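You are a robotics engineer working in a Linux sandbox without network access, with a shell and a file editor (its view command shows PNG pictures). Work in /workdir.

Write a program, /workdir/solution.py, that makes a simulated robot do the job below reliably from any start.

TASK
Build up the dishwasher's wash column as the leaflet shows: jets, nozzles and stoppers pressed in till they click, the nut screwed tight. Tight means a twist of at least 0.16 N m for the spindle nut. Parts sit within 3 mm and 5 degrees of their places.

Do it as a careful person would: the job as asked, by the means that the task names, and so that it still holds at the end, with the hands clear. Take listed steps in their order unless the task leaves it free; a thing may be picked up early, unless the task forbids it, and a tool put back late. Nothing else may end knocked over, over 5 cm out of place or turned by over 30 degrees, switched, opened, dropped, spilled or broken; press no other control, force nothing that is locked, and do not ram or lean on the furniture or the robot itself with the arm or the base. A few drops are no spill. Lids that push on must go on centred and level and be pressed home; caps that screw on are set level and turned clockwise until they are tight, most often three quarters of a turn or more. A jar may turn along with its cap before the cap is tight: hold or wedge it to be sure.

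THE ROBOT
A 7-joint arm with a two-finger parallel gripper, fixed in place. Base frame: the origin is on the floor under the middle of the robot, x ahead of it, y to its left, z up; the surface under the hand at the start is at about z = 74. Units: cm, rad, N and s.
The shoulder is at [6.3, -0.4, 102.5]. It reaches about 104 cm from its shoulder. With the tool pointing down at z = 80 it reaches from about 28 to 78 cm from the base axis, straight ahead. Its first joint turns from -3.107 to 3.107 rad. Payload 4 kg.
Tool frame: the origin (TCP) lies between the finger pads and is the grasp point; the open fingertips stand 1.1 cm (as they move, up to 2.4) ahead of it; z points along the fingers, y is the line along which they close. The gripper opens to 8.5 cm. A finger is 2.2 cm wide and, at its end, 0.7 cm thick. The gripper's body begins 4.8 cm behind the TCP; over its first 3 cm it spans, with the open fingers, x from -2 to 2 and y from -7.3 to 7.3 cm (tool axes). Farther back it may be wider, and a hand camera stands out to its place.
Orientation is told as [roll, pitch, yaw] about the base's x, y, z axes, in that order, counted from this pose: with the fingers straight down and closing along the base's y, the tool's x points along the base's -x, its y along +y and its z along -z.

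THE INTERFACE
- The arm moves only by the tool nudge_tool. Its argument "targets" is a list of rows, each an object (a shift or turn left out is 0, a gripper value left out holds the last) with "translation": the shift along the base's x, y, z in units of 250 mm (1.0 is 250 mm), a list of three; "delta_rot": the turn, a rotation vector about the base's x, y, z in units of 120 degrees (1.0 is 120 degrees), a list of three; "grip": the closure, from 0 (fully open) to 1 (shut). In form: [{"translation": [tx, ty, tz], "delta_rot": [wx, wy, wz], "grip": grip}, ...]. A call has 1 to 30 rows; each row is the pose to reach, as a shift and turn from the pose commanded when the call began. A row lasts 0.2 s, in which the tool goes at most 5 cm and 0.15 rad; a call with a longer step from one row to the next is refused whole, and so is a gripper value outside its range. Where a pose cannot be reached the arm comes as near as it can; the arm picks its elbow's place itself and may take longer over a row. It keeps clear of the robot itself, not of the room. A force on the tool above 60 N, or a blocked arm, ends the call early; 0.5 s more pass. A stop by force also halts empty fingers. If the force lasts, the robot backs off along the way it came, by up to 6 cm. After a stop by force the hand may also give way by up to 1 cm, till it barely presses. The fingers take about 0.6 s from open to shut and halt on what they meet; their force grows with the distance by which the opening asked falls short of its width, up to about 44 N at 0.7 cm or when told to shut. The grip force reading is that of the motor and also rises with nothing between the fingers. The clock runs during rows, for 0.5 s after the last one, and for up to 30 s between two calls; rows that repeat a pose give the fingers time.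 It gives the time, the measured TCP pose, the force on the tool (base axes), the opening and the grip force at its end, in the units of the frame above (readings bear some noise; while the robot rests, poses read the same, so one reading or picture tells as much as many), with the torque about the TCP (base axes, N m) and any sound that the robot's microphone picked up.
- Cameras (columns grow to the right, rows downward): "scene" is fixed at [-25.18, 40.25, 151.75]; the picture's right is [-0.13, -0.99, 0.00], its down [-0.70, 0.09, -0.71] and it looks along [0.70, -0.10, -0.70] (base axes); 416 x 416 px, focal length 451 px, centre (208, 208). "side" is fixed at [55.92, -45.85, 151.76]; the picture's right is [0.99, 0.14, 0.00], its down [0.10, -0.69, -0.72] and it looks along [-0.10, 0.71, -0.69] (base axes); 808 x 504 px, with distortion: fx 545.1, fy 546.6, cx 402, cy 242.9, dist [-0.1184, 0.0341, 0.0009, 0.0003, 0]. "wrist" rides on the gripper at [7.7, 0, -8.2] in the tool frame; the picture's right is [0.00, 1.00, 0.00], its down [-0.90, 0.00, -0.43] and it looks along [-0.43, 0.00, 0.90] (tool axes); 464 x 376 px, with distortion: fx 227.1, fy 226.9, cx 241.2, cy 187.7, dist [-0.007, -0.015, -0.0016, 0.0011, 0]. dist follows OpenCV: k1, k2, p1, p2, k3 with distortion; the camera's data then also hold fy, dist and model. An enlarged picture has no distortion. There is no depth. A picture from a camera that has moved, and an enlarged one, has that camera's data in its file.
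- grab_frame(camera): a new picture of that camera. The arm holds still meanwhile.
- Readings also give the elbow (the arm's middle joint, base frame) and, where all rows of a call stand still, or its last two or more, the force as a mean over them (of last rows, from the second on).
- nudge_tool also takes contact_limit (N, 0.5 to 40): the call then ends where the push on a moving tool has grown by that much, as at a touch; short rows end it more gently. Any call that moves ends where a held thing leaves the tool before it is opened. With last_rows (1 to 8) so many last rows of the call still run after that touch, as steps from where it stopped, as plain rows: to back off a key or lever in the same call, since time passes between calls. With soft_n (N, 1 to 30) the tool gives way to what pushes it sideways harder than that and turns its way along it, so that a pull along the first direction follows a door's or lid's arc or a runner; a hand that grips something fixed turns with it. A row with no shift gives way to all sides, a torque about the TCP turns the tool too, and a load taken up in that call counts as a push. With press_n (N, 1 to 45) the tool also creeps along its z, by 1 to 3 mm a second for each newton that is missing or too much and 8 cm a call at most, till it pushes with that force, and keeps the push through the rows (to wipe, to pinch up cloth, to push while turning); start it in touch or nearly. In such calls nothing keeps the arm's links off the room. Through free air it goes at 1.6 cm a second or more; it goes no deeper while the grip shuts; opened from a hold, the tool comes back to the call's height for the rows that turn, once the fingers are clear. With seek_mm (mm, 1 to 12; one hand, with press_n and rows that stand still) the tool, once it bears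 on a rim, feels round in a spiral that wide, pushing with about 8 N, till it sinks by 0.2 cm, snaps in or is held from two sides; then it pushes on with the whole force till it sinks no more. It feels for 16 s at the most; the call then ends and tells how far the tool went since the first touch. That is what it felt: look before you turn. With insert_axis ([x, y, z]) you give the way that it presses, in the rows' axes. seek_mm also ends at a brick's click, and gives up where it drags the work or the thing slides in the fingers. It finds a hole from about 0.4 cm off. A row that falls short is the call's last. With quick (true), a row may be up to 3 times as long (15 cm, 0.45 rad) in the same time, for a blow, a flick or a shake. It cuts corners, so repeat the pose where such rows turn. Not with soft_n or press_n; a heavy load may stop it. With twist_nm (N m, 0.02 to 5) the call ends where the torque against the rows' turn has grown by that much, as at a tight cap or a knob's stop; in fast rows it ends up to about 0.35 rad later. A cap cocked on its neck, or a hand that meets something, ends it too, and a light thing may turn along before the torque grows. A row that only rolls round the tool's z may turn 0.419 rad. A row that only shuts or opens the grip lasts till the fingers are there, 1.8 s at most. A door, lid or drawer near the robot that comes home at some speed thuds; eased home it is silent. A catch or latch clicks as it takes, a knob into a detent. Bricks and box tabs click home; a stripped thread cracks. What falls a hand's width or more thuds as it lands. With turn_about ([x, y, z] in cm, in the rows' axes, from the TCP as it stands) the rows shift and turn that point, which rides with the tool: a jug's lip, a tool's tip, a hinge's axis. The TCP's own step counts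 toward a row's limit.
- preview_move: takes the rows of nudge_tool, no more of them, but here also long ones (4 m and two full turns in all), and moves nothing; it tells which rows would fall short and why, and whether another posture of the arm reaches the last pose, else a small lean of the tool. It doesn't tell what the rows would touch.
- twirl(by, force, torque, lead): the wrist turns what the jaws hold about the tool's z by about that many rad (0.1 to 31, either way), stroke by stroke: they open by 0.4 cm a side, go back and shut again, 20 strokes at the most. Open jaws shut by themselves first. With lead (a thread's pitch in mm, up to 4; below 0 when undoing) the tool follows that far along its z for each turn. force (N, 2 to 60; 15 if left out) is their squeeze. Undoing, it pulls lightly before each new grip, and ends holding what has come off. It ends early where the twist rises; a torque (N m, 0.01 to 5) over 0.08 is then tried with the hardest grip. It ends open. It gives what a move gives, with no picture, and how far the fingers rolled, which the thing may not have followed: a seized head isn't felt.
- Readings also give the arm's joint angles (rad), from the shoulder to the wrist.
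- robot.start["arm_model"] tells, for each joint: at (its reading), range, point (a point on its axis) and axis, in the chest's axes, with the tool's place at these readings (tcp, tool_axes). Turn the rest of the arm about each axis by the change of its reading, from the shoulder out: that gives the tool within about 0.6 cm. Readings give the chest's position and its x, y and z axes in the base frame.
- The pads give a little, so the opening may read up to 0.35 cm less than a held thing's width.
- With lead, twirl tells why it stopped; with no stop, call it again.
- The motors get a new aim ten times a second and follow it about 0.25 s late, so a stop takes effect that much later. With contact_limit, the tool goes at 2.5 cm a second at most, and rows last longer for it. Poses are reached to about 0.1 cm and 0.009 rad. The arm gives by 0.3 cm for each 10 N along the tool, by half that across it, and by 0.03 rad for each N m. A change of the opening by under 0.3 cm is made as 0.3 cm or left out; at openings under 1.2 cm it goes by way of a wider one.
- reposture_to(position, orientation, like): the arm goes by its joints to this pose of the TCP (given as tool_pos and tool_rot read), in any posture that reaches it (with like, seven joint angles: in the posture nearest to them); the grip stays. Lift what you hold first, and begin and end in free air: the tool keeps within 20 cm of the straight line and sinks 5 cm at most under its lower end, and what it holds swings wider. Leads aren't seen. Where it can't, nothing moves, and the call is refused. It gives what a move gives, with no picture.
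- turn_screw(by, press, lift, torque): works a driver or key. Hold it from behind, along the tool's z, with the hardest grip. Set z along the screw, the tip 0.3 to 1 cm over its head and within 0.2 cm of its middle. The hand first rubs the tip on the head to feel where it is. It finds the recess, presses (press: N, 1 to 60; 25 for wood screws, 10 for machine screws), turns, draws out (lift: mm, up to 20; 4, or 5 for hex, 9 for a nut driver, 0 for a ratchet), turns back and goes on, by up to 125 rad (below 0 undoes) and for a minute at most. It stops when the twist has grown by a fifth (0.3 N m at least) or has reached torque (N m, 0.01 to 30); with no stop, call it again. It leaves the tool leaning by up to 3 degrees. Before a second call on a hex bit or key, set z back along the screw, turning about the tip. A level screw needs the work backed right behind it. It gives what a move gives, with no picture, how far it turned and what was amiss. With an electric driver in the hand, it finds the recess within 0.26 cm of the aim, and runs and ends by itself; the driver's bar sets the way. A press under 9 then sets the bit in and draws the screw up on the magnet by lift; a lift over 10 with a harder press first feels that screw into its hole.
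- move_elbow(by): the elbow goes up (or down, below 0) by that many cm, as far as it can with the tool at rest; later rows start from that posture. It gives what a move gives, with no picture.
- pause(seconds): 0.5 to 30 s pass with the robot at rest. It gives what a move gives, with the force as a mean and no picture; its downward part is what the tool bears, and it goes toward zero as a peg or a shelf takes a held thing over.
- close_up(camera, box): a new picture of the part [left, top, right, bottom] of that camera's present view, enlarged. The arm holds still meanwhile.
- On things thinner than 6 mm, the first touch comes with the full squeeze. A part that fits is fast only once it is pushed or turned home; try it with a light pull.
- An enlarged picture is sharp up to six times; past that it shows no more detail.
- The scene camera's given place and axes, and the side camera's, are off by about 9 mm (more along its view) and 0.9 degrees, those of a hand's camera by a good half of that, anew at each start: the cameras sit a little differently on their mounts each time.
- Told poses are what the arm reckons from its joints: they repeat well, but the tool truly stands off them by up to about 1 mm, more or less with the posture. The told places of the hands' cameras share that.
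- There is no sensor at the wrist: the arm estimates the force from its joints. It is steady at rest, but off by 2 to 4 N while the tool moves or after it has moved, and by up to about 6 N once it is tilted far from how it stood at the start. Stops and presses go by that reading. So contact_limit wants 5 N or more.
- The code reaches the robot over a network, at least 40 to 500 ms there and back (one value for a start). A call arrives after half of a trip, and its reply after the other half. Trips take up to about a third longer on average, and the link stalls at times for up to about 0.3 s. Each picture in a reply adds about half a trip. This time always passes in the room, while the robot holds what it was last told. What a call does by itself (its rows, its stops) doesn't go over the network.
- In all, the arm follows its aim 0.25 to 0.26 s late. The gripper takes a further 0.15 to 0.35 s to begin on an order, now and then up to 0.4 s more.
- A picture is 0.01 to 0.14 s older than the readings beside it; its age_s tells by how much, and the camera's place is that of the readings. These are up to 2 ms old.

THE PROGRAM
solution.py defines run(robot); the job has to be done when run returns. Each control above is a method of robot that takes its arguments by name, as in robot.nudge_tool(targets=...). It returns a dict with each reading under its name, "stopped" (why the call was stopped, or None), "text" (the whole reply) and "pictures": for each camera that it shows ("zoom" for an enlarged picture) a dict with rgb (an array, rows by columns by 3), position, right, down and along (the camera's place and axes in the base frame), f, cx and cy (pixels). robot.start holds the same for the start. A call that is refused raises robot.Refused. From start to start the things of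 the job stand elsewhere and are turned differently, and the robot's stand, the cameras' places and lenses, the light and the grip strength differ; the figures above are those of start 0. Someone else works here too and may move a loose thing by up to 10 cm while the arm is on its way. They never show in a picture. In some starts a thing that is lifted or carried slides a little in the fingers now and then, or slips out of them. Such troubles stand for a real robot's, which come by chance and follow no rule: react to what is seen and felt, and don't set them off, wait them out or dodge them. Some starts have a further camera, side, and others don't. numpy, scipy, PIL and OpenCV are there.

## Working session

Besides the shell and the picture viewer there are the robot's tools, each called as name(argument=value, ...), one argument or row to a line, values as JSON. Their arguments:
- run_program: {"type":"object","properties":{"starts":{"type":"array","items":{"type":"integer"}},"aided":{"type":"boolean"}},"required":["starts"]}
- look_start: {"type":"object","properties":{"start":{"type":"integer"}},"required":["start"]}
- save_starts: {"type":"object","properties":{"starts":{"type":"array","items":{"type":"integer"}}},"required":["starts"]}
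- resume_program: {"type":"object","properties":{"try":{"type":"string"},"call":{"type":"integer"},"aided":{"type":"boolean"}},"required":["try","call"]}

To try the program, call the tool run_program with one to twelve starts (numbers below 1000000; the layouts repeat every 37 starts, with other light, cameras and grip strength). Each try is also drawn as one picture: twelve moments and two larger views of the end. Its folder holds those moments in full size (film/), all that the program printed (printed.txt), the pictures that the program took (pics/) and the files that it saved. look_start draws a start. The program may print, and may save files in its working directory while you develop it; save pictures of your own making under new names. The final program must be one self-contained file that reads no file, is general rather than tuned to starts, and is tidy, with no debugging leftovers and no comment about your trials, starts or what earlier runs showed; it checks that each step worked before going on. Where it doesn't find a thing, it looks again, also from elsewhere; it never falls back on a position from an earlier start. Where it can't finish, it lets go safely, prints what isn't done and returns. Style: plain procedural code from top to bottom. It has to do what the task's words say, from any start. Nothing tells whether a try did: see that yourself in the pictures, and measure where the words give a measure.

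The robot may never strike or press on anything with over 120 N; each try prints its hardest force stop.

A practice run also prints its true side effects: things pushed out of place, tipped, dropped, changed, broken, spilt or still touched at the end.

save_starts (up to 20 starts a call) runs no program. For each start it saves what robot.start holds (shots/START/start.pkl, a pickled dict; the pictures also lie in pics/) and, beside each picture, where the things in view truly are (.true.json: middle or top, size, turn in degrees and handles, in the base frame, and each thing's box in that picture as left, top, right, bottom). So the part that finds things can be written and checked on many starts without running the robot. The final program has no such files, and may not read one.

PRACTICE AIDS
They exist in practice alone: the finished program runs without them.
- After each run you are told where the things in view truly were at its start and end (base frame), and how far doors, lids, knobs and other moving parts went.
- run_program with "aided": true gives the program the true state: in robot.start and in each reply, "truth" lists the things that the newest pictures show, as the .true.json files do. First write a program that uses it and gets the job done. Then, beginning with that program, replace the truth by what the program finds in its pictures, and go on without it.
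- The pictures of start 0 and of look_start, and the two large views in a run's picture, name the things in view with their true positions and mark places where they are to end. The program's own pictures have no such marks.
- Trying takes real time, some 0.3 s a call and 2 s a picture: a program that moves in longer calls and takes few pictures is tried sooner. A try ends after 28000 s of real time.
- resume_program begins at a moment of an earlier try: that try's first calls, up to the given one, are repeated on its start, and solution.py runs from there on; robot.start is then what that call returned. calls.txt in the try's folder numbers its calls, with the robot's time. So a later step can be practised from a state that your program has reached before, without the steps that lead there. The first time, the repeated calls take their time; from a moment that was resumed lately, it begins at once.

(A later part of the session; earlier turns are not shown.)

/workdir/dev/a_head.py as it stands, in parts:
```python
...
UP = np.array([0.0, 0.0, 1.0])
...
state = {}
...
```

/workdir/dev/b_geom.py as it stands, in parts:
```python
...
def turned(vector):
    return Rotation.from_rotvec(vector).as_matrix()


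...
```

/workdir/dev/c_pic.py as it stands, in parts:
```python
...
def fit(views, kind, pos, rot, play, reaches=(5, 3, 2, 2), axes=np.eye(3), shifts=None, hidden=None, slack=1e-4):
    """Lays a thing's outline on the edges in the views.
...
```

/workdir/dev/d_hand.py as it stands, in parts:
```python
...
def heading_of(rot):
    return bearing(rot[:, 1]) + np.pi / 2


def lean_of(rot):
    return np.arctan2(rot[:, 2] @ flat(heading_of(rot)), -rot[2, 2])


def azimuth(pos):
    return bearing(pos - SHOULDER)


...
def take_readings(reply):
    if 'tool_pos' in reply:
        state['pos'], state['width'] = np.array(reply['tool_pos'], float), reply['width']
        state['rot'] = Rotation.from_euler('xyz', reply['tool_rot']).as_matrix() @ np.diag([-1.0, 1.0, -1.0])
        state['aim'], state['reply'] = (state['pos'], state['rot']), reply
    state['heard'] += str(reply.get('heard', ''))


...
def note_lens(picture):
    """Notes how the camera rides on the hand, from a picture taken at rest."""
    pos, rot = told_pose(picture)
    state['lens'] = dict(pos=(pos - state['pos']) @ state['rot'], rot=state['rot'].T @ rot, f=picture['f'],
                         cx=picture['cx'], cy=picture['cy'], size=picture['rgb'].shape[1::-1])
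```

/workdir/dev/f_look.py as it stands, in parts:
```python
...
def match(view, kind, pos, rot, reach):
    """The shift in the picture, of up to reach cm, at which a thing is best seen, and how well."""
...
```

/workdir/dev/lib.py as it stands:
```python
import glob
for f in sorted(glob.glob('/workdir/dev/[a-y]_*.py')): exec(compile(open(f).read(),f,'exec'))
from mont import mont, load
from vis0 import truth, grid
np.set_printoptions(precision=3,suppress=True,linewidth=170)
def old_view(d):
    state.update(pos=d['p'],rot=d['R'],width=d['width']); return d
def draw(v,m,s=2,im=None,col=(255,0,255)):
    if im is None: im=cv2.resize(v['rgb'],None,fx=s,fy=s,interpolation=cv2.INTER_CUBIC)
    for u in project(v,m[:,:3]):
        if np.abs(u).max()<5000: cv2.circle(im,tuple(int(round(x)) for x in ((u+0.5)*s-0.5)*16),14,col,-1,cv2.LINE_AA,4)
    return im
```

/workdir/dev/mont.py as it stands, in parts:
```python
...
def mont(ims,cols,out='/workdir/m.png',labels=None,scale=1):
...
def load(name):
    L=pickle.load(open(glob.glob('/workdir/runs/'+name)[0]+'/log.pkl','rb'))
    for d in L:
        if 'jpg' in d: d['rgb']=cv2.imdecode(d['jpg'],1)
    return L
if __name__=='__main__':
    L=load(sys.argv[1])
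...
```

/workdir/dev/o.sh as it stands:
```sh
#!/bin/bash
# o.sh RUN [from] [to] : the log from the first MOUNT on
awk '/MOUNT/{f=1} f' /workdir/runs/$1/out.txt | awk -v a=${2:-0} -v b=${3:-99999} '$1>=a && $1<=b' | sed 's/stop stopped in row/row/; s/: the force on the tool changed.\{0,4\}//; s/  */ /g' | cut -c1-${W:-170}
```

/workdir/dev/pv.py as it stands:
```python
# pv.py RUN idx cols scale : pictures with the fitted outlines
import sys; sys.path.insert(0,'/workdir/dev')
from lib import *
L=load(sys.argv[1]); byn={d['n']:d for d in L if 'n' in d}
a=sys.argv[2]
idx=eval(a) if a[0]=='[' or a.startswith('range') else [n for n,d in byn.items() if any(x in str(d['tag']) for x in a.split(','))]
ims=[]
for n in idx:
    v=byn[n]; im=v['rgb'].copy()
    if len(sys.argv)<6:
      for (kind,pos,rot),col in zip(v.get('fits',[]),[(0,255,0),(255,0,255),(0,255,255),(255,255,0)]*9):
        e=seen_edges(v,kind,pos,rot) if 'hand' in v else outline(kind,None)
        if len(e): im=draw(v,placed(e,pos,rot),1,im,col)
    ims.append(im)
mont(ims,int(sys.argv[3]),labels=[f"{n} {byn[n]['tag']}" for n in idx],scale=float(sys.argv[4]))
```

```bash
cd /workdir; dev/o.sh 016_start0 760 | grep -v 'refit_loose\|^ *[0-9]* [0-9]* sits\|held d\|rise' | awk '/identify/{n++; if(n>3) next} !/identify/{n=0} 1' | head -170
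```

```text
 761 537 MOUNT bush
 761 537 plan bush seat [31.65 37.37 75.19] tilt 0 lean 0 0 head 64 w 2.40 3.80 cost 0.32 0.00 short 0 
 780 548 taken w 2.26 held [-0.08 0. 2.48] lean -0 [0.6, 0.73, 0.73] #146
 780 548 seat [0. 0. 5.4] lean -0 head -2 short 0.00
 788 553 .feel_in 7 p [47.89, 27.59, 90.74] F [-0.3, 0.0, 0.5] w 2.26 44.10 row 7
 796 560 .feel_in 7 p [48.12, 27.77, 90.75] F [1.2, -0.9, 0.6] w 2.26 44.00 row 7
 807 568 .feel_in 7 p [47.75, 27.47, 84.87] F [0.6, -0.1, 1.5] w 2.26 43.90 row 12
 807 568 fed h 0.00 sag 0.00 
 811 572 fit sits bush share 0.77 d [-0.05 0.05 0.15] turn [-0. -0. 0.] #150
 811 572 MOUNT rinse arm
 811 572 plan rinse arm seat [78.06 14.82 76.53] tilt 3 lean -5 -7 head -151 w 2.30 3.70 cost 1.38 0.07 short 0 
 829 584 taken w 2.18 held [-7.02 0. 2.3 ] lean -6 [0.98, 0.98, 0.98] #153
 829 584 seat [0. 0. 8.2] lean -6 head 88 short 0.00
 847 593 .feel_in 7 p [44.17, 33.61, 86.49] F [0.5, -2.8, 0.7] w 2.18 44.10 row 8
 847 593 fed h -0.22 sag 0.00 
 851 597 fit sits rinse arm share 0.80 d [-0.03 -0.03 0.15] turn [-1. 1. -0.] #155
 854 599 arm rinse arm share 0.80 d [-0.03 0.01 -0. ] dyaw -0.51 off -0.51 #156
 854 599 MOUNT nozzle
 854 599 plan nozzle seat [66.48 12.88 75.69] tilt 0 lean 0 0 head 18 w 1.40 2.80 cost 0.55 0.00 short 0 
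 866 607 taken w 1.40 held [-0. 0. 2.58] lean -0 [0.11, 0.16, 0.74] #159
 866 607 seat [13. 0. 0.] lean -0 head 3 short 0.00
 869 611 arm rinse arm share 0.85 d [-0.06 -0.02 0.01] dyaw 0.05 off -0.46 #161
 874 614 .feel_in 7 p [54.54, 16.48, 87.75] F [1.7, -1.0, 2.6] w 1.40 44.00 row 7
 875 617 arm rinse arm share 0.80 d [-0.08 0.02 0.01] dyaw 2.25 off 1.80 #163
 882 621 .feel_in 7 p [55.19, 16.83, 87.67] F [0.2, 0.2, 3.0] w 1.40 43.90 row 8
 883 624 arm rinse arm share 0.81 d [-0.08 0.03 0.01] dyaw 4.15 off 5.94 #165
 889 628 .feel_in 7 p [55.58, 17.29, 87.71] F [0.7, 1.7, 2.9] w 1.40 44.00 row 7
 890 631 arm rinse arm share 0.79 d [-0.08 0.02 0.01] dyaw -0.13 off 5.82 #167
 896 634 .feel_in 7 p [55.83, 17.13, 87.66] F [1.0, -0.7, 2.4] w 1.40 44.10 row 8
 897 637 arm rinse arm share 0.83 d [-0.07 0.02 0.01] dyaw 1.41 off 7.23 #169
 902 640 .feel_in 7 p [55.87, 17.7, 87.69] F [0.0, -0.8, 3.3] w 1.40 43.60 row 7
 903 643 arm rinse arm share 0.78 d [-0.07 0.02 0.01] dyaw -0.70 off 6.53 #171
 908 646 .feel_in 7 p [56.25, 17.58, 87.65] F [1.1, 0.3, 2.7] w 1.40 43.70 row 9
 909 649 arm rinse arm share 0.68 d [-0.05 0.01 0.01] dyaw -0.52 off 6.01 #173
 919 655 .feel_in 7 p [55.39, 17.12, 87.68] F [0.6, -1.0, 1.7] w 1.40 43.60 row 8
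 920 658 arm rinse arm share 0.83 d [-0.08 0.02 0.01] dyaw -0.63 off 5.38 #175
 925 661 .feel_in 7 p [55.94, 17.13, 87.67] F [1.2, -0.6, 2.4] w 1.40 43.20 row 8
 926 664 arm rinse arm share 0.75 d [-0.07 0.01 0.01] dyaw -0.81 off 4.56 #177
 934 669 .feel_in 7 p [55.13, 17.31, 87.75] F [0.5, 0.0, 2.2] w 1.40 43.80 row 7
 935 672 arm rinse arm share 0.88 d [-0.07 0.01 0.01] dyaw 0.00 off 4.57 #179
 941 676 .feel_in 7 p [55.61, 17.47, 87.75] F [0.7, 0.2, 2.2] w 1.40 43.40 row 7
 942 679 arm rinse arm share 0.80 d [-0.06 0.01 0.01] dyaw -0.21 off 4.36 #181
 951 685 .feel_in 7 p [55.31, 16.74, 87.72] F [2.1, -1.2, 3.1] w 1.40 43.40 row 7
 952 686 fed NO 
 952 686 > park
 966 697 identify nozzle [52.85 7.22 75.56] share 0.97 [52.88 7.34 75.65] [-0. -0. 1.] #183
 966 697 plan nozzle seat [52.88 7.34 75.49] tilt 0 lean 0 -0 head 126 w 1.40 2.80 cost 0.56 0.00 short 0 
 982 707 taken w 1.40 held [-0.14 0. 2.59] lean -0 [0.36, 0.47, 0.48] #185
 982 707 seat [13. 0. 0.] lean -0 head 2 short 0.00
 987 711 arm rinse arm share 0.80 d [-0.07 0. 0.01] dyaw -0.56 off 3.80 #187
 995 716 .feel_in 7 p [55.48, 17.08, 87.74] F [1.7, -0.5, 1.4] w 1.40 43.80 row 7
 996 719 arm rinse arm share 0.83 d [-0.08 0.02 0.01] dyaw -1.51 off 2.29 #189
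 1003 723 .feel_in 7 p [55.33, 16.97, 87.73] F [1.2, 1.0, 2.4] w 1.40 44.00 row 8
 1004 726 arm rinse arm share 0.87 d [-0.08 0.02 0.01] dyaw -0.67 off 1.62 #191
 1012 731 .feel_in 7 p [54.89, 16.71, 87.75] F [-0.1, -0.8, 1.8] w 1.40 44.30 row 7
 1012 734 arm rinse arm share 0.86 d [-0.07 0.01 0.01] dyaw -3.67 off -2.05 #193
 1022 740 .feel_in 7 p [54.48, 16.27, 87.73] F [0.7, -0.7, 3.0] w 1.40 43.50 row 7
 1022 743 arm rinse arm share 0.88 d [-0.07 0.01 0.01] dyaw -0.59 off -2.64 #195
 1028 746 .feel_in 7 p [54.18, 16.47, 87.75] F [1.6, -0.4, 2.2] w 1.40 43.70 row 7
 1029 749 arm rinse arm share 0.88 d [-0.06 0.01 0.01] dyaw -0.64 off -3.28 #197
 1034 752 .feel_in 7 p [54.54, 16.39, 87.69] F [0.9, -1.0, 2.7] w 1.40 44.20 row 9
 1035 755 arm rinse arm share 0.85 d [-0.07 0.01 0.01] dyaw -0.50 off -3.78 #199
 1043 760 .feel_in 7 p [53.64, 16.03, 87.74] F [0.2, -0.6, 1.3] w 1.40 44.30 row 7
 1044 763 arm rinse arm share 0.85 d [-0.07 0.02 0.01] dyaw -0.22 off -4.00 #201
 1051 767 .feel_in 7 p [54.29, 15.96, 87.72] F [2.1, -0.4, 2.4] w 1.40 43.50 row 8
 1052 770 arm rinse arm share 0.86 d [-0.07 0.01 0.01] dyaw -0.44 off -4.43 #203
 1061 776 .feel_in 7 p [53.53, 16.3, 87.75] F [0.8, 1.6, 3.0] w 1.40 43.80 row 7
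 1062 779 arm rinse arm share 0.83 d [-0.08 0.03 0.01] dyaw -0.51 off -4.95 #205
 1069 784 .feel_in 7 p [53.94, 16.42, 87.74] F [1.2, 0.0, 3.0] w 1.40 43.60 row 7
 1070 787 arm rinse arm share 0.84 d [-0.06 0.01 0.01] dyaw -0.60 off -5.55 #207
 1076 790 .feel_in 7 p [53.49, 15.6, 87.7] F [2.1, -0.4, 2.4] w 1.40 43.70 row 7
 1076 791 fed NO 
 1076 791 > park
 1091 802 identify nozzle [52.88 7.27 75.53] share 0.97 [53.02 7.48 75.65] [ 0. -0. 1.] #209
 1091 802 plan nozzle seat [53.02 7.48 75.49] tilt 0 lean 0 0 head 21 w 1.40 2.80 cost 0.56 0.00 short 0 
 1103 811 taken w 1.40 held [-0.09 0. 2.55] lean 0 [0.21, 0.37, 0.36] #211
 1103 811 seat [13. 0. 0.] lean 0 head 3 short 0.00
 1106 815 arm rinse arm share 0.90 d [-0.07 0.03 0.01] dyaw 1.20 off -4.35 #213
 1115 821 .feel_in 7 p [53.82, 16.02, 87.66] F [1.2, -0.2, 2.5] w 1.40 43.90 row 7
 1116 824 arm rinse arm share 0.89 d [-0.07 0.02 0.01] dyaw 4.60 off 0.25 #215
 1125 830 .feel_in 7 p [54.97, 16.7, 87.64] F [0.0, -0.1, 3.0] w 1.40 44.10 row 8
 1126 833 arm rinse arm share 0.79 d [-0.08 0.02 0.01] dyaw -0.90 off -0.64 #217
 1132 836 fed h -0.95 sag 0.65 
 1139 842 press False [ 0.36 0.18 -0.5 ] [-2.2, -2.9, 38.5]
 1145 846 fit sits nozzle share 0.14 d [-0. 0. 0.07] turn [-0. 0. 0.] #218
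 1145 846 plan nozzle PARK [63.43 0.11 75.09] tilt 90 lean 0 0 head 53 w 1.40 2.80 cost 0.17 0.23 short 
 1163 857 taken w 1.36 held [0.36 0. 1.76] lean -90 [0.41, 0.47, 0.46] #219
 1163 857 > park
 1184 870 identify nozzle [65.19 3.19 75.25] share 0.94 [65.23 3.29 75.21] [0.77 0.64 0. ] #221
 1184 870 plan nozzle seat [65.23 3.29 75.09] tilt 90 lean -5 85 head 36 w 1.40 2.80 cost 0.90 0.42 short 0 
 1205 882 taken w 1.36 held [-1.05 0. 1.94] lean 86 [0.12, 0.13, 0.95] #223
 1205 882 seat [13. 0. 0.] lean 86 head 83 short 0.08
 1211 887 arm rinse arm share 0.90 d [-0.04 0.01 0.01] dyaw -6.97 off -7.62 #225
 1220 893 .feel_in 7 p [53.38, 13.87, 86.61] F [2.6, -0.4, 2.4] w 1.36 43.70 row 6
 1221 896 arm rinse arm share 1.00 d [-0.04 0.01 0. ] dyaw 2.88 off -4.73 #227
 1226 899 .feel_in 7 p [53.99, 14.33, 86.63] F [2.8, 1.0, 3.5] w 1.36 43.20 row 6
 1227 902 arm rinse arm share 0.98 d [-0.03 -0.01 0. ] dyaw 0.25 off -4.48 #229
 1235 907 .feel_in 7 p [54.03, 14.08, 86.41] F [1.5, 2.7, 1.1] w 1.36 44.10 row 7
 1236 910 arm rinse arm share 1.00 d [-0.02 -0.01 0. ] dyaw -0.09 off -4.58 #231
 1242 913 .feel_in 7 p [54.27, 14.23, 86.57] F [3.2, 1.7, 2.9] w 1.36 43.60 row 7
 1242 916 arm rinse arm share 0.98 d [-0.02 -0.01 0. ] dyaw 0.30 off -4.28 #233
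 1251 922 .feel_in 7 p [54.0, 14.14, 86.57] F [3.1, -0.4, 3.3] w 1.36 43.70 row 6
 1252 925 arm rinse arm share 0.97 d [-0.03 -0.02 -0. ] dyaw -0.03 off -4.31 #235
 1257 928 .feel_in 7 p [54.11, 14.46, 86.61] F [3.4, -0.4, 3.0] w 1.36 43.90 row 6
 1258 931 arm rinse arm share 0.93 d [-0.04 -0.01 0. ] dyaw -0.14 off -4.45 #237
 1263 934 .feel_in 7 p [54.19, 13.79, 86.53] F [2.9, -0.3, 3.6] w 1.36 43.70 row 7
 1264 937 arm rinse arm share 1.00 d [-0.02 -0. 0. ] dyaw 0.06 off -4.39 #239
 1273 943 .feel_in 7 p [54.24, 14.47, 86.63] F [2.2, 0.8, 3.8] w 1.36 43.90 row 6
 1274 946 arm rinse arm share 0.92 d [-0.04 -0.01 0. ] dyaw 0.11 off -4.29 #241
 1283 952 .feel_in 7 p [53.91, 13.89, 86.6] F [1.4, 1.2, 3.1] w 1.36 43.50 row 5
 1284 955 arm rinse arm share 1.00 d [-0.03 -0. 0. ] dyaw 0.02 off -4.26 #243
 1293 961 .feel_in 7 p [53.87, 14.4, 86.63] F [2.8, 1.0, 3.7] w 1.36 43.60 row 5
 1294 964 arm rinse arm share 0.95 d [-0.04 -0.01 0. ] dyaw 0.06 off -4.20 #245
 1299 967 .feel_in 7 p [54.46, 13.99, 86.53] F [1.9, 0.7, 5.3] w 1.36 43.70 row 7
 1300 968 fed NO 
 1300 968 > park
 1315 978 identify nozzle [52.37 6.83 75.26] share 0.95 [52.29 6.88 75.31] [0.8 0.6 0. ] #247
 1315 978 plan nozzle seat [52.29 6.88 75.09] tilt 90 lean -5 85 head 28 w 1.40 2.80 cost 0.90 0.44 short 0 
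 1332 991 taken w 1.36 held [-1.17 0. 1.95] lean 84 [0.69, 0.67, 0.67] #249
 1332 991 seat [-13. 0. 0.] lean 84 head -86 short 0.00
 1341 996 arm rinse arm share 0.96 d [-0.07 0.02 -0.01] dyaw 0.39 off -3.81 #251
 1346 999 .feel_in 7 p [40.35, 40.27, 86.37] F [2.9, 1.2, 4.3] w 1.36 43.90 row 7
 1347 1002 arm rinse arm share 0.99 d [-0.03 -0.03 0. ] dyaw -3.93 off -7.73 #253
 1357 1008 .feel_in 7 p [41.41, 40.53, 86.2] F [2.6, 0.4, 2.5] w 1.36 44.30 row 9
 1357 1008 fed h -0.37 sag 0.65 
 1364 1014 .press p [41.51, 40.54, 85.13] F [3.9, -0.5, 28.0] w 1.36 44.40 stop snap
 1364 1014 press True [ 0.1 0.01 -1.07] [3.9, -0.5, 28.0]
 1369 1017 MOUNT nozzle
 1369 1017 plan nozzle PARK [73.13 -0.69 74.69] tilt 90 lean 0 0 head 33 w 2.20 3.60 cost 0.37 0.38 short 
 1398 1032 taken w 2.18 held [0.02 0.35 1.74] lean -7 [0.74, 0.82, 0.8] #255
 1398 1032 > park
 1415 1043 identify nozzle [65.11 3.22 75.27] share 0.91 [64.99 2.85 75.15] [ 0.93 -0.36 -0.01] #257
 1415 1043 plan nozzle seat [64.99 2.85 75.1 ] tilt 90 lean -5 85 head -23 w 1.40 2.80 cost 0.89 0.49 short 0 
 1431 1054 taken w 1.36 held [-1.15 0. 1.91] lean 85 [0.05, 0.16, 0.5] #259
 1431 1054 seat [13. 0. 0.] lean 85 head 83 short 0.00
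 1440 1059 arm rinse arm share 0.91 d [ 0. -0.05 -0.01] dyaw 0.05 off -7.69 #261
 1448 1064 .feel_in 7 p [53.49, 13.83, 86.33] F [3.1, 0.6, 4.9] w 1.36 43.90 row 7
 1449 1067 arm rinse arm share 0.97 d [-0.04 0. 0. ] dyaw -1.76 off -9.45 #263
 1454 1070 .feel_in 7 p [52.98, 13.89, 86.35] F [3.2, 0.2, 4.0] w 1.36 43.60 row 7
 1455 1073 arm rinse arm share 0.98 d [-0.04 0.01 0. ] dyaw -1.55 off -11.00 #265
 1462 1077 .feel_in 7 p [52.74, 13.45, 86.32] F [2.8, 0.1, 3.6] w 1.36 43.60 row 7
 1463 1080 arm rinse arm share 1.00 d [-0.03 -0.02 0. ] dyaw 0.21 off -10.79 #267
 1471 1085 .feel_in 7 p [52.98, 13.67, 86.31] F [3.8, -0.7, 3.5] w 1.36 44.00 row 8
 1472 1088 arm rinse arm share 0.95 d [ 0.01 -0.02 -0. ] dyaw 4.17 off -6.62 #269
 1477 1091 .feel_in 7 p [53.56, 13.9, 86.34] F [3.1, -0.1, 3.4] w 1.36 43.40 row 8
 1478 1094 arm rinse arm share 0.95 d [-0.02 -0. 0. ] dyaw 0.16 off -6.46 #271
 1483 1097 .feel_in 7 p [53.55, 14.45, 86.37] F [1.3, 1.3, 3.9] w 1.36 43.10 row 8
 1484 1100 arm rinse arm share 0.91 d [-0.03 -0.02 -0. ] dyaw -0.02 off -6.47 #273
 1492 1105 .feel_in 7 p [53.76, 13.61, 86.3] F [2.7, -0.9, 3.4] w 1.36 43.90 row 8
 1493 1108 arm rinse arm share 1.00 d [-0.04 -0. 0. ] dyaw 0.08 off -6.40 #275
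 1502 1114 .feel_in 7 p [53.83, 14.25, 86.37] F [2.2, 1.1, 2.3] w 1.36 43.70 row 8
 1503 1117 arm rinse arm share 0.92 d [-0.03 -0.03 -0. ] dyaw -0.07 off -6.47 #277
 1510 1121 .feel_in 7 p [53.54, 13.69, 86.34] F [2.7, 0.6, 3.3] w 1.36 43.80 row 8
 1511 1124 arm rinse arm share 1.00 d [-0.03 -0.02 -0. ] dyaw -0.40 off -6.87 #279
 1516 1127 .feel_in 7 p [53.27, 14.15, 86.37] F [3.2, 0.5, 2.5] w 1.36 43.60 row 7
 1517 1130 arm rinse arm share 0.97 d [-0.02 -0.02 -0. ] dyaw 0.03 off -6.84 #281
 1526 1136 .feel_in 7 p [53.84, 13.84, 86.32] F [2.7, 0.1, 3.4] w 1.36 44.10 row 7
 1527 1137 fed NO 
 1527 1137 > park
 1544 1148 identify nozzle [52.45 6.78 75.07] share 0.95 [52.55 7.01 75.18] [ 0.8 0.6 -0. ] #283
 1544 1148 plan nozzle seat [52.55 7.01 75.09] tilt 90 lean -5 85 head 28 w 1.40 2.80 cost 0.89 0.48 short 0 
 1561 1161 taken w 1.36 held [-1.13 0. 1.91] lean 86 [0.1, 0.14, 0.61] #285
 1561 1161 seat [13. 0. 0.] lean 86 head 83 short 0.01
 1568 1166 arm rinse arm share 0.93 d [-0.04 -0.01 0. ] dyaw 0.01 off -6.82 #287
 1577 1172 .feel_in 7 p [53.63, 13.97, 86.49] F [3.3, -0.7, 4.7] w 1.36 43.90 row 7
 1578 1175 arm rinse arm share 1.00 d [-0.02 0.01 0. ] dyaw 2.75 off -4.08 #289
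 1583 1178 .feel_in 7 p [54.2, 14.46, 86.52] F [2.7, 1.3, 3.7] w 1.36 43.50 row 6
 1584 1181 arm rinse arm share 0.97 d [-0.03 -0.02 0. ] dyaw -0.12 off -4.20 #291
 1591 1185 .feel_in 7 p [54.2, 14.08, 86.52] F [3.3, 1.1, 3.5] w 1.36 43.80 row 6
 1592 1188 arm rinse arm share 0.92 d [-0.05 -0. 0. ] dyaw 2.37 off -1.83 #293
```

```bash
cd /workdir; python3 dev/pv.py 016_start0 "[159,160,161,162,163,216,217,218,224,225,252,253]" 4 0.85
```

```text
(no output)
```

View /workdir/m.png

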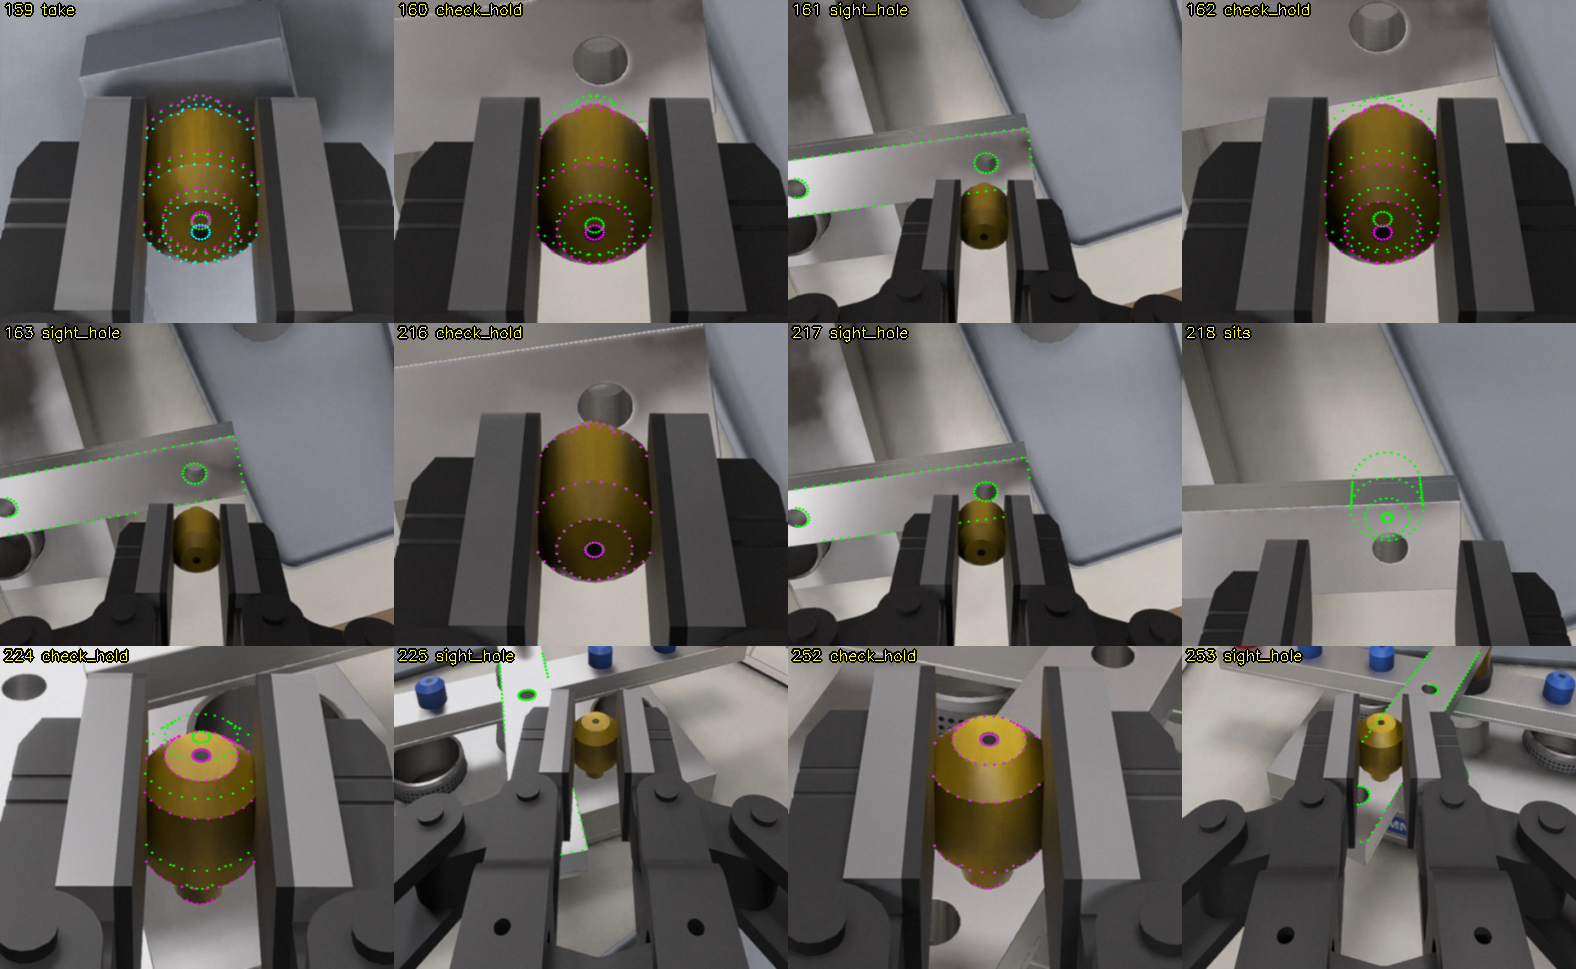

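```bash
cd /workdir; head -c 700 shots/0/pics/*wrist.true.json; echo; dev/o.sh 016_start0 1592 | grep -v 'refit_loose\|^ *[0-9]* [0-9]* sits\|held d\|rise\|arm rinse\|\.feel_in\|identify\| seat \[' | tail -75
```

```text
{"time_s": 0.0, "things": [{"name": "wash column", "centre": [47.8, 27.4, 81.1], "size": [20.0, 14.0, 14.3], "yaw": -149.0, "tilt": 0, "foot_top_z": [74.0, 88.3], "box": [147, 75, 281, 217]}, {"name": "filter cup", "centre": [43.0, 50.9, 76.1], "size": [4.3, 4.3, 3.4], "yaw": -135.0, "tilt": 0, "foot_top_z": [74.4, 77.8], "box": [344, 112, 380, 142]}, {"name": "filter cup", "centre": [68.7, 26.2, 76.1], "size": [4.3, 4.3, 3.4], "yaw": 156.0, "tilt": 0, "foot_top_z": [74.4, 77.8], "box": [205, 237, 226, 263]}, {"name": "drain bung", "centre": [72.8, 19.1, 76.2], "size": [2.6, 2.6, 3.6], "yaw": -45.0, "tilt": 0, "foot_top_z": [74.4, 78.0], "box": [177, 256, 190, 274]}, {"name": "slip ring", "c
 1692 1271 taken w 1.36 held [-1.19 0. 1.92] lean 85 [0.74, 0.77, 0.77] #311
 1704 1279 fed h -0.34 sag 0.65 
 1708 1282 .press p [53.96, 14.06, 85.33] F [4.1, -2.1, 14.8] w 1.36 44.00 stop snap
 1708 1282 press True [ 0.04 0.05 -0.88] [4.1, -2.1, 14.8]
 1713 1285 MOUNT nozzle
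 1713 1285 plan nozzle PARK [68.02 -2.59 74.69] tilt 91 lean 0 0 head -41 w 2.29 3.09 cost 0.65 0.12 short 
 1735 1297 taken w 2.22 held [-0.53 -0.35 1.7 ] lean 92 [0.77, 0.78, 0.78] #315
 1735 1297 > park
 1751 1308 > swing
 1795 1331 taken w 1.40 held [-1.25 0. 1.93] lean 84 [0.55, 0.56, 0.57] #321
 1810 1340 fed h 0.10 sag 0.33 
 1813 1342 .press p [54.34, 25.47, 86.21] F [3.3, 1.6, 11.7] w 1.40 43.80 stop snap
 1813 1342 press True [ 0. 0.04 -0.52] [3.3, 1.6, 11.7]
 1817 1345 MOUNT nozzle
 1817 1345 > search
 1828 1354 plan nozzle PARK [54.24 3.88 75.09] tilt 90 lean 0 0 head -47 w 2.20 3.60 cost 0.49 0.02 short 
 1845 1364 taken w 2.18 held [0.51 0.28 1.7 ] lean 157 [0.57, 0.66, 0.66] #329
 1845 1364 > park
 1862 1377 > swing
 1892 1394 !! SETBACK in take the nozzle is not where it was [53.74 7.11 80.39] w 2.85 [0.103, 0.742, -0.031, 1.62, -0.017, 0.859, -0.394] #335
 1892 1394 > regain
 1893 1395 > search
 1915 1414 taken w 1.40 held [-1.28 0. 1.96] lean 84 [0.6, 0.58, 0.6] #339
 2001 1496 fed NO 
 2001 1496 > park
 2033 1519 taken w 1.36 held [-1.15 0. 1.93] lean 85 [0.19, 0.19, 0.7] #365
 2053 1535 fed h 0.10 sag 0.33 
 2060 1541 press False [-0.04 0. -0.85] [0.0, -2.3, 41.8]
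 2065 1545 fit sits nozzle share 0.04 d [ 0. 0. -0.06] turn [-0. -0. -0.] #370
 2065 1545 > search
 2118 1591 plan nozzle PARK [39.66 37.83 74.69] tilt 90 lean 0 0 head -122 w 1.40 2.80 cost 0.11 0.34 short 
 2137 1603 taken w 1.36 held [-0.53 0. 1.73] lean 90 [0.73, 0.13, 0.76] #397
 2137 1603 > park
 2167 1626 taken w 1.40 held [-1.14 0. 1.92] lean 85 [0.21, 0.23, 0.54] #401
 2180 1635 !! SETBACK in sight_hole the rinse arm has turned [ 45.31 31.82 108.17] w 8.50 [1.047, 0.529, 0.356, 1.1, 0.127, 1.592, -1.744] #405
 2180 1635 > regain
 2182 1636 > park
 2199 1647 > search
 2238 1682 plan nozzle PARK [25.13 30.51 75.09] tilt 89 lean 0 0 head 34 w 2.29 2.73 cost 1.15 0.45 short 
 2253 1692 taken w 2.22 held [-0.31 -0.28 1.72] lean 86 [0.54, 0.13, 0.68] #429
 2253 1692 > park
 2270 1703 > swing
 2315 1730 taken w 1.40 held [-1.27 0. 1.9 ] lean 85 [0.66, 0.66, 0.66] #435
 2391 1806 fed NO 
 2391 1806 > park
 2423 1828 taken w 1.36 held [-1.23 0. 1.95] lean 84 [0.7, 0.66, 0.68] #461
 2513 1913 fed NO 
 2513 1913 > park
 2544 1936 taken w 1.36 held [-1.22 0. 1.96] lean 84 [0.68, 0.67, 0.68] #487
 2563 1951 fed h 0.09 sag 0.33 
 2565 1953 .press p [41.49, 25.35, 86.15] F [2.1, -0.7, 13.9] w 1.36 44.00 stop snap
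 2565 1953 press True [ 0.02 -0.04 -0.54] [2.1, -0.7, 13.9]
 2570 1956 MOUNT ring
 2588 1969 taken w 3.08 held [-0.18 0. 2.35] lean 0 [0.46, 0.63, 0.63] #494
 2607 1984 fed h -0.04 sag 0.00 
 2611 1988 fit sits ring share 0.82 d [-0.03 0.07 0.2 ] turn [ 0. -0. -0.] #498
 2611 1988 > align_arms
 2613 1990 arm wash arm share 0.55 d [-0.01 0.01 -0. ] dyaw 5.72 off 7.05 #499
 2616 1992 > swing
 2647 2009 arm wash arm share 0.80 d [-0. 0.01 -0. ] dyaw 0.65 off 7.70 #503
 2649 2011 > swing
 2652 2013 arm wash arm share 0.79 d [-0.01 0.01 -0. ] dyaw 0.00 off 7.70 #505
 2667 2022 arm wash arm share 0.66 d [-0.01 -0.01 -0. ] dyaw 0.51 off 0.51 #506
 2667 2022 > swing
 2690 2038 arm wash arm share 0.73 d [-0. -0. -0.] dyaw 0.03 off 0.54 #509
 2693 2040 > swing
 2714 2055 arm wash arm share 0.78 d [ 0. -0.05 -0. ] dyaw 0.03 off 0.57 #513
 2716 2057 MOUNT nut
 2716 2057 > swing
 2742 2072 !! SETBACK in take the nut has moved [59.51 15.06 80.58] w 4.60 [0.426, 0.827, 0.274, 1.435, -0.25, 0.906, -0.347] #519
 2742 2072 > regain
 2757 2085 taken w 3.20 held [-0.06 0. 2.54] lean 0 [0.65, 0.66, 0.66] #520
 2766 2092 fed h 1.17 sag 0.00 
 2790 2093 twirl p [47.82, 27.46, 90.33] F [0.6, 0.1, 0.1] w 4.76 0.10 stop 
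 2792 2094 ENDED Traceback (most recent call last):
```

```bash
cd /workdir; grep -h ' cal ' runs/01[36]_start*/out.txt; cat > /tmp/q.py <<'E'
import sys; sys.path.insert(0,'/workdir/dev')
from lib import *
for run in sys.argv[1:]:
  L=load(run); P=[d for d in L if 'n' in d]
  print(run, [d for d in L if d['tag']=='state'][0]['state']['lens']['pos'])
  for a,v in zip(P,P[1:]):
    if v['tag']=='take' and 'fits' in v:
        p,R=v['hand']; h=v['held']; k=h['kind']
        part=dict(h,pos=p+R@h['pos'],rot=R@h['rot'])
        off=match(v,k,part['pos'],part['rot'],0.6)[0]
        axes=turned(heading_of(R)*UP)
        r=fit([v],k,part['pos'],part['rot'],[0.2,0.02,0.003,0.002,0.02,0.002],(7,5,3,2,2),axes,[off])
        r2=fit([v],k,r[0],r[1],[0.3,0.02,0.3,0.002,0.002,0.002],(3,2,2),axes)
        print(v['n'],k,'lean %.0f'%np.degrees(lean_of(R)),h['pos'],'x-only',(r[0]-part['pos'])@axes,'%.2f'%r[2],'free',(r2[0]-part['pos'])@axes,'%.2f'%r2[2])
E
python3 /tmp/q.py 016_start0 016_start10 | cut -c1-150 | awk 'NR<=22 || (NR>36 && NR<60)'
```

```text
   86  74 cal True [-0.16 -0.11 -0.93  0.    0.01 -0.  ] [47.82 27.57 76.94]
  101  77 cal True [-0.17 -0.07 -0.41 -0.   -0.   -0.  ] [53.27 28.38 77.03]
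   99  76 cal True [-0.01 -0.21  0.16  0.01  0.   -0.  ] [52.45 29.23 76.95]
   87  74 cal True [-0.19 -0.1  -1.04  0.    0.01 -0.01] [47.83 27.57 76.99]
   98  76 cal True [-0.14 -0.07 -0.38 -0.   -0.   -0.  ] [53.28 28.39 77.02]
   99  76 cal True [ 0.01 -0.28  0.04  0.    0.    0.  ] [52.45 29.23 76.99]
016_start0 [ 7.644  0.035 -8.205]Traceback (most recent call last):
  File "/tmp/q.py", line 10, in <module>
    off=match(v,k,part['pos'],part['rot'],0.6)[0]
        ~~~~~^^^^^^^^^^^^^^^^^^^^^^^^^^^^^^^^^
  File "/workdir/dev/f_look.py", line 47, in match
    return silhouette_shift(view, kind, pos, rot, reach)
  File "/workdir/dev/f_look.py", line 26, in silhouette_shift
    mask = cv2.resize(colour_mask(view['smooth'], kind), None, fx=1 / stride, fy=1 / stride, interpolation=cv2.INTER_AREA)
                                  ~~~~^^^^^^^^^^
KeyError: 'smooth'
```

```bash
cd /workdir; cat >> dev/mont.py <<'E'
E
python3 - <<'E'
import re
s=open('/workdir/dev/mont.py').read()
s=s.replace("if 'jpg' in d: d['rgb']=cv2.imdecode(d['jpg'],1)","if 'jpg' in d: d['rgb']=cv2.imdecode(d['jpg'],1)\n    for d in L:\n        if 'jpg' in d and d['tag'] not in ('survey',) and len(L)<700: d['smooth']=Lazy(d)" if False else "if 'jpg' in d: d['rgb']=cv2.imdecode(d['jpg'],1)")
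s=s.replace("if __name__","def sm(v):\n    v['smooth']=cv2.GaussianBlur(v['rgb'].astype(np.float32),(0,0),1.0); return v\nif __name__")
open('/workdir/dev/mont.py','w').write(s)
s=open('/workdir/dev/lib.py').read().replace("import mont, load","import mont, load, sm"); open('/workdir/dev/lib.py','w').write(s)
E
sed -i "s/p,R=v\['hand'\]; h=/sm(v); p,R=v['hand']; h=/" /tmp/q.py; python3 /tmp/q.py 016_start0 | cut -c1-150 | head -24;  python3 /tmp/q.py 016_start10 | cut -c1-150 | head -22
cat > /tmp/q2.py <<'E'
import sys; sys.path.insert(0,'/workdir/dev')
from lib import *
import pickle
for s in (0,1,2,3,4,10):
    r=pickle.load(open(f'/workdir/shots/{s}/start.pkl','rb')); state['heard']=''; take_readings(r); note_lens(r['pictures']['wrist']); print(s,state['lens']['pos'],state['lens']['rot'][:,2])
E
python3 /tmp/q2.py
```

```text
016_start0 [ 7.644  0.035 -8.205]
75 bung lean 10 [-0.52   0.     2.402] x-only [-0.031  0.01   0.   ] 0.36 free [-0.041  0.016 -0.024] 0.35
80 cup lean -0 [-0.07   0.     4.235] x-only [-0.173 -0.017  0.   ] 0.60 free [-0.161 -0.018  0.025] 0.60
85 cup lean 0 [-0.069  0.     4.36 ] x-only [-0.204 -0.031  0.   ] 0.57 free [-0.217 -0.036 -0.017] 0.59
90 ring lean 0 [-0.022  0.     2.341] x-only [-0.173 -0.008  0.   ] 0.72 free [-0.1   -0.007  0.091] 0.92
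97 wash arm lean -0 [-0.08   0.     0.857] x-only [-0.099  0.002  0.   ] 0.86 free [-0.1    0.002  0.   ] 0.86
105 stopper lean -0 [-0.021  0.     2.503] x-only [-0.082  0.014  0.   ] 0.53 free [0.017 0.006 0.137] 0.71
110 stopper lean -0 [0.013 0.    2.54 ] x-only [-0.152 -0.006  0.   ] 0.64 free [-0.017 -0.006  0.213] 0.92
115 jet lean 0 [-0.001  0.     2.518] x-only [-0.192  0.018  0.   ] 0.62 free [-0.107  0.022  0.104] 0.70
123 jet lean -10 [-1.217  0.     2.031] x-only [ 0.029 -0.005  0.   ] 0.74 free [ 0.118 -0.004  0.083] 0.81
131 jet lean -5 [-1.166  0.     1.841] x-only [-0.026 -0.001  0.   ] 0.71 free [0.09  0.001 0.132] 0.84
139 jet lean -5 [-1.237  0.     1.849] x-only [-0.082 -0.003  0.   ] 0.69 free [ 0.048 -0.004  0.146] 0.77
146 bush lean 0 [0.007 0.    2.481] x-only [-0.106 -0.     0.   ] 0.49 free [ 0.004 -0.002  0.152] 0.95
153 rinse arm lean -5 [-6.918  0.     2.288] x-only [-0.106  0.003  0.   ] 0.98 free [-0.043  0.004  0.046] 0.98
159 nozzle lean 0 [-0.006  0.     2.578] x-only [-0.127  0.     0.   ] 0.53 free [-0.006  0.005  0.161] 0.72
185 nozzle lean 0 [-0.015  0.     2.588] x-only [-0.141 -0.015  0.   ] 0.49 free [ 0.009 -0.015  0.195] 0.74
211 nozzle lean 0 [0.016 0.    2.549] x-only [-0.147  0.005  0.   ] 0.36 free [0.062 0.011 0.27 ] 0.70
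223 nozzle lean -5 [-1.067  0.     1.943] x-only [-0.239 -0.006  0.   ] 0.69 free [-0.15  -0.007  0.099] 0.86
249 nozzle lean -5 [-1.113  0.     1.949] x-only [-0.056 -0.008  0.   ] 0.70 free [ 0.03  -0.008  0.099] 0.77
259 nozzle lean -5 [-1.164  0.     1.913] x-only [-0.197 -0.008  0.   ] 0.50 free [-0.008 -0.005  0.215] 0.59
285 nozzle lean -5 [-1.153  0.     1.908] x-only [-0.14  -0.005  0.   ] 0.56 free [ 0.002 -0.006  0.164] 0.70
311 nozzle lean -5 [-1.167  0.     1.914] x-only [-0.024 -0.006  0.   ] 0.72 free [ 0.042 -0.006  0.073] 0.84
321 nozzle lean -5 [-1.183  0.     1.919] x-only [-0.066 -0.008  0.   ] 0.55 free [ 0.023 -0.009  0.101] 0.61
339 nozzle lean -6 [-1.178  0.     1.948] x-only [-0.106 -0.002  0.   ] 0.60 free [-0.011 -0.003  0.107] 0.59
016_start10 [ 7.63  -0.008 -8.22 ]
75 bung lean 20 [-0.664  0.     2.419] x-only [-0.109 -0.003 -0.   ] 0.45 free [-0.142 -0.006 -0.091] 0.55
80 cup lean -5 [0.269 0.    4.286] x-only [-0.241 -0.014  0.   ] 0.56 free [-0.228 -0.014  0.015] 0.56
85 cup lean 10 [-0.82   0.     4.358] x-only [-0.13  -0.009  0.   ] 0.63 free [-0.09   0.007  0.08 ] 0.80
90 ring lean 0 [-0.038  0.     2.32 ] x-only [-0.097  0.002  0.   ] 0.82 free [-0.033  0.004  0.084] 0.98
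95 wash arm lean 0 [-0.008  0.     0.852] x-only [-0.073  0.011  0.   ] 0.88 free [-0.069  0.012  0.005] 0.88
101 stopper lean -0 [0.021 0.    2.56 ] x-only [-0.115  0.012  0.   ] 0.64 free [-0.014  0.014  0.159] 0.81
110 stopper lean 10 [-0.635  0.     2.56 ] x-only [-0.092 -0.003  0.   ] 0.67 free [-0.041  0.001  0.11 ] 0.95
116 jet lean -0 [0.068 0.    2.482] x-only [-0.169  0.007  0.   ] 0.66 free [-0.078  0.008  0.108] 0.73
122 jet lean -5 [-1.235  0.     1.801] x-only [-0.111  0.008  0.   ] 0.73 free [-0.017  0.01   0.104] 0.76
127 jet lean -5 [-1.197  0.     1.832] x-only [-0.002 -0.012  0.   ] 0.77 free [ 0.066 -0.012  0.075] 0.78
136 jet lean -10 [-1.267  0.     2.01 ] x-only [-0.265  0.006  0.   ] 0.50 free [-0.051  0.011  0.165] 0.84
141 bush lean -0 [0.019 0.    2.537] x-only [-0.129  0.004  0.   ] 0.44 free [-0.017  0.01   0.151] 0.94
146 rinse arm lean -15 [0.351 0.    1.446] x-only [-0.152 -0.006  0.   ] 0.98 free [-0.069 -0.006  0.062] 0.96
154 nozzle lean -0 [-0.001  0.     2.549] x-only [-0.127  0.003  0.   ] 0.58 free [-0.02   0.01   0.146] 0.75
180 nozzle lean -0 [0.052 0.    2.547] x-only [-0.163  0.01   0.   ] 0.60 free [-0.04   0.016  0.17 ] 0.76
189 nozzle lean -5 [-1.119  0.     1.947] x-only [-0.109  0.009  0.   ] 0.68 free [-0.01   0.012  0.113] 0.77
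200 nozzle lean -5 [-1.19   0.     1.915] x-only [-0.05   0.009  0.   ] 0.66 free [-0.004  0.011  0.053] 0.73
226 nozzle lean -5 [-1.226  0.     1.916] x-only [-0.146  0.001  0.   ] 0.63 free [-0.014  0.008  0.149] 0.71
252 nozzle lean -5 [-1.186  0.     1.944] x-only [-0.095  0.01   0.   ] 0.67 free [-0.009  0.011  0.097] 0.79
278 nozzle lean -5 [-1.235  0.     1.911] x-only [-0.063  0.007  0.   ] 0.70 free [0.02  0.008 0.093] 0.84
287 nozzle lean -5 [-1.191  0.     1.941] x-only [-0.237  0.003  0.   ] 0.49 free [-0.075  0.01   0.187] 0.57
0 [ 7.654  0.055 -8.195] [-0.429  0.001  0.903]
1 [ 7.75  0.01 -8.17] [-0.431  0.001  0.902]
2 [ 7.62   0.015 -8.22 ] [-0.431 -0.002  0.903]
3 [ 7.63  -0.028 -8.19 ] [-0.429 -0.002  0.903]
4 [ 7.71 -0.08 -8.19] [-0.43   0.     0.903]
10 [ 7.65   0.022 -8.23 ] [-0.429  0.     0.903]
```

```bash
cd /workdir; cat > /tmp/q3.py <<'E'
import sys; sys.path.insert(0,'/workdir/dev')
from lib import *
import pickle,glob
for run in ['013_start0','013_start3','013_start10']+[r.split('/')[-1] for r in sorted(glob.glob('/workdir/runs/012_*'))][:6]:
  L=pickle.load(open(f'/workdir/runs/{run}/log.pkl','rb')); P=[d for d in L if 'hand' in d]
  A=np.vstack([np.hstack([v['hand'][1],np.eye(3)]) for v in P]); b=np.concatenate([v['told'][0]-v['hand'][0] for v in P])
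  x=np.linalg.lstsq(A,b,rcond=None)[0]; res=(b-A@x).reshape(-1,3)
  print(run,len(P),'m',x[:3],'e',x[3:],'res',res.std(0))
  if run in('013_start0','013_start3'):
    for v in P:
      if v['tag']=='take': print('    ',v['n'],v['hand'][0],v['told'][0]-v['hand'][0]-v['hand'][1]@[7.67,0,-8.2])
  if run=='013_start10':
    E=np.array([v['told'][0]-v['hand'][0]-v['hand'][1]@[7.67,0,-8.2] for v in P]); az=np.array([azimuth(v['hand'][0]) for v in P])
    print([E[i:i+120].mean(0) for i in range(0,len(E),120)])
    print([E[(az>a)&(az<a+0.5)].mean(0) for a in np.arange(-0.8,1.5,0.5)])
E
python3 /tmp/q3.py
```

```text
013_start0 137 m [ 7.687  0.003 -8.15 ] e [0.011 0.074 0.057] res [0.03  0.03  0.035]
     75 [72.7  19.42 79.01] [0.028 0.116 0.018]
     82 [33.   43.52 79.03] [0.013 0.085 0.009]
     87 [42.99 51.07 78.67] [ 0.007  0.109 -0.016]
     93 [68.77 26.25 78.65] [0.01  0.126 0.   ]
     99 [55.47  9.79 76.78] [0.039 0.097 0.025]
     107 [24.28 51.42 77.72] [0.035 0.098 0.03 ]
     113 [36.31 49.21 77.66] [0.01  0.083 0.   ]
     120 [38.11 55.31 77.87] [0.023 0.061 0.015]
     125 [52.78  7.16 77.64] [0.068 0.087 0.   ]
     132 [52.78  7.34 77.64] [0.053 0.087 0.005]
     139 [52.76  7.21 77.63] [0.046 0.047 0.015]
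013_start3 162 m [ 7.691 -0.003 -8.146] e [ 0.072 -0.008  0.058] res [0.029 0.03  0.038]
     75 [77.31 16.49 79.02] [0.089 0.041 0.006]
     82 [44.75 47.11 78.6 ] [ 0.074 -0.01  -0.008]
     87 [76.72 26.38 78.8 ] [ 0.138 -0.027  0.04 ]
     93 [64.43  8.2  76.75] [ 0.059 -0.027 -0.01 ]
     98 [31.46 51.23 77.72] [ 0.09  -0.01   0.009]
     109 [45.17 55.11 77.9 ] [ 0.099  0.015 -0.003]
     118 [59.31  6.63 77.65] [ 0.07  -0.001  0.   ]
     124 [23.97 55.82 77.07] [ 0.088  0.012 -0.007]
     131 [59.89  7.05 77.46] [ 0.072 -0.009  0.01 ]
     138 [60.35  7.43 77.45] [ 0.084  0.041 -0.02 ]
     153 [60.3   7.4  77.46] [ 0.118  0.011 -0.005]
     163 [60.23  7.32 77.45] [ 0.064 -0.015  0.019]
013_start10 1106 m [ 7.694 -0.004 -8.166] e [ 0.073 -0.009  0.032] res [0.031 0.036 0.034]
[array([ 0.084, -0.008, -0.002]), array([0.071, 0.023, 0.011]), array([0.073, 0.012, 0.021]), array([0.068, 0.012, 0.007]), array([ 0.075, -0.002,  0.008]), array([0.076, 0.003, 0.009]), array([0.076, 0.004, 0.011]), array([ 0.088, -0.004,  0.002]), array([ 0.078, -0.001,  0.009]), array([ 0.106,  0.003, -0.007])]
[array([0.066, 0.007, 0.005]), array([0.085, 0.003, 0.016]), array([0.08 , 0.008, 0.006]), array([0.07 , 0.003, 0.006]), array([ 0.07 , -0.006,  0.009])]
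012_start1 60 m [ 7.676  0.004 -8.119] e [-0.06   0.023  0.082] res [0.027 0.034 0.035]
012_start10 56 m [ 7.688 -0.023 -8.143] e [ 0.082 -0.004  0.059] res [0.033 0.029 0.034]
012_start11 58 m [ 7.699  0.    -8.19 ] e [ 0.084 -0.004  0.024] res [0.038 0.036 0.04 ]
012_start12 56 m [ 7.695  0.003 -8.157] e [-0.072 -0.039  0.046] res [0.028 0.035 0.034]
012_start13 56 m [ 7.695  0.007 -8.2  ] e [-0.074  0.041 -0.003] res [0.03  0.041 0.028]
012_start2 60 m [ 7.693  0.005 -8.156] e [0.07  0.    0.046] res [0.044 0.037 0.042]
```

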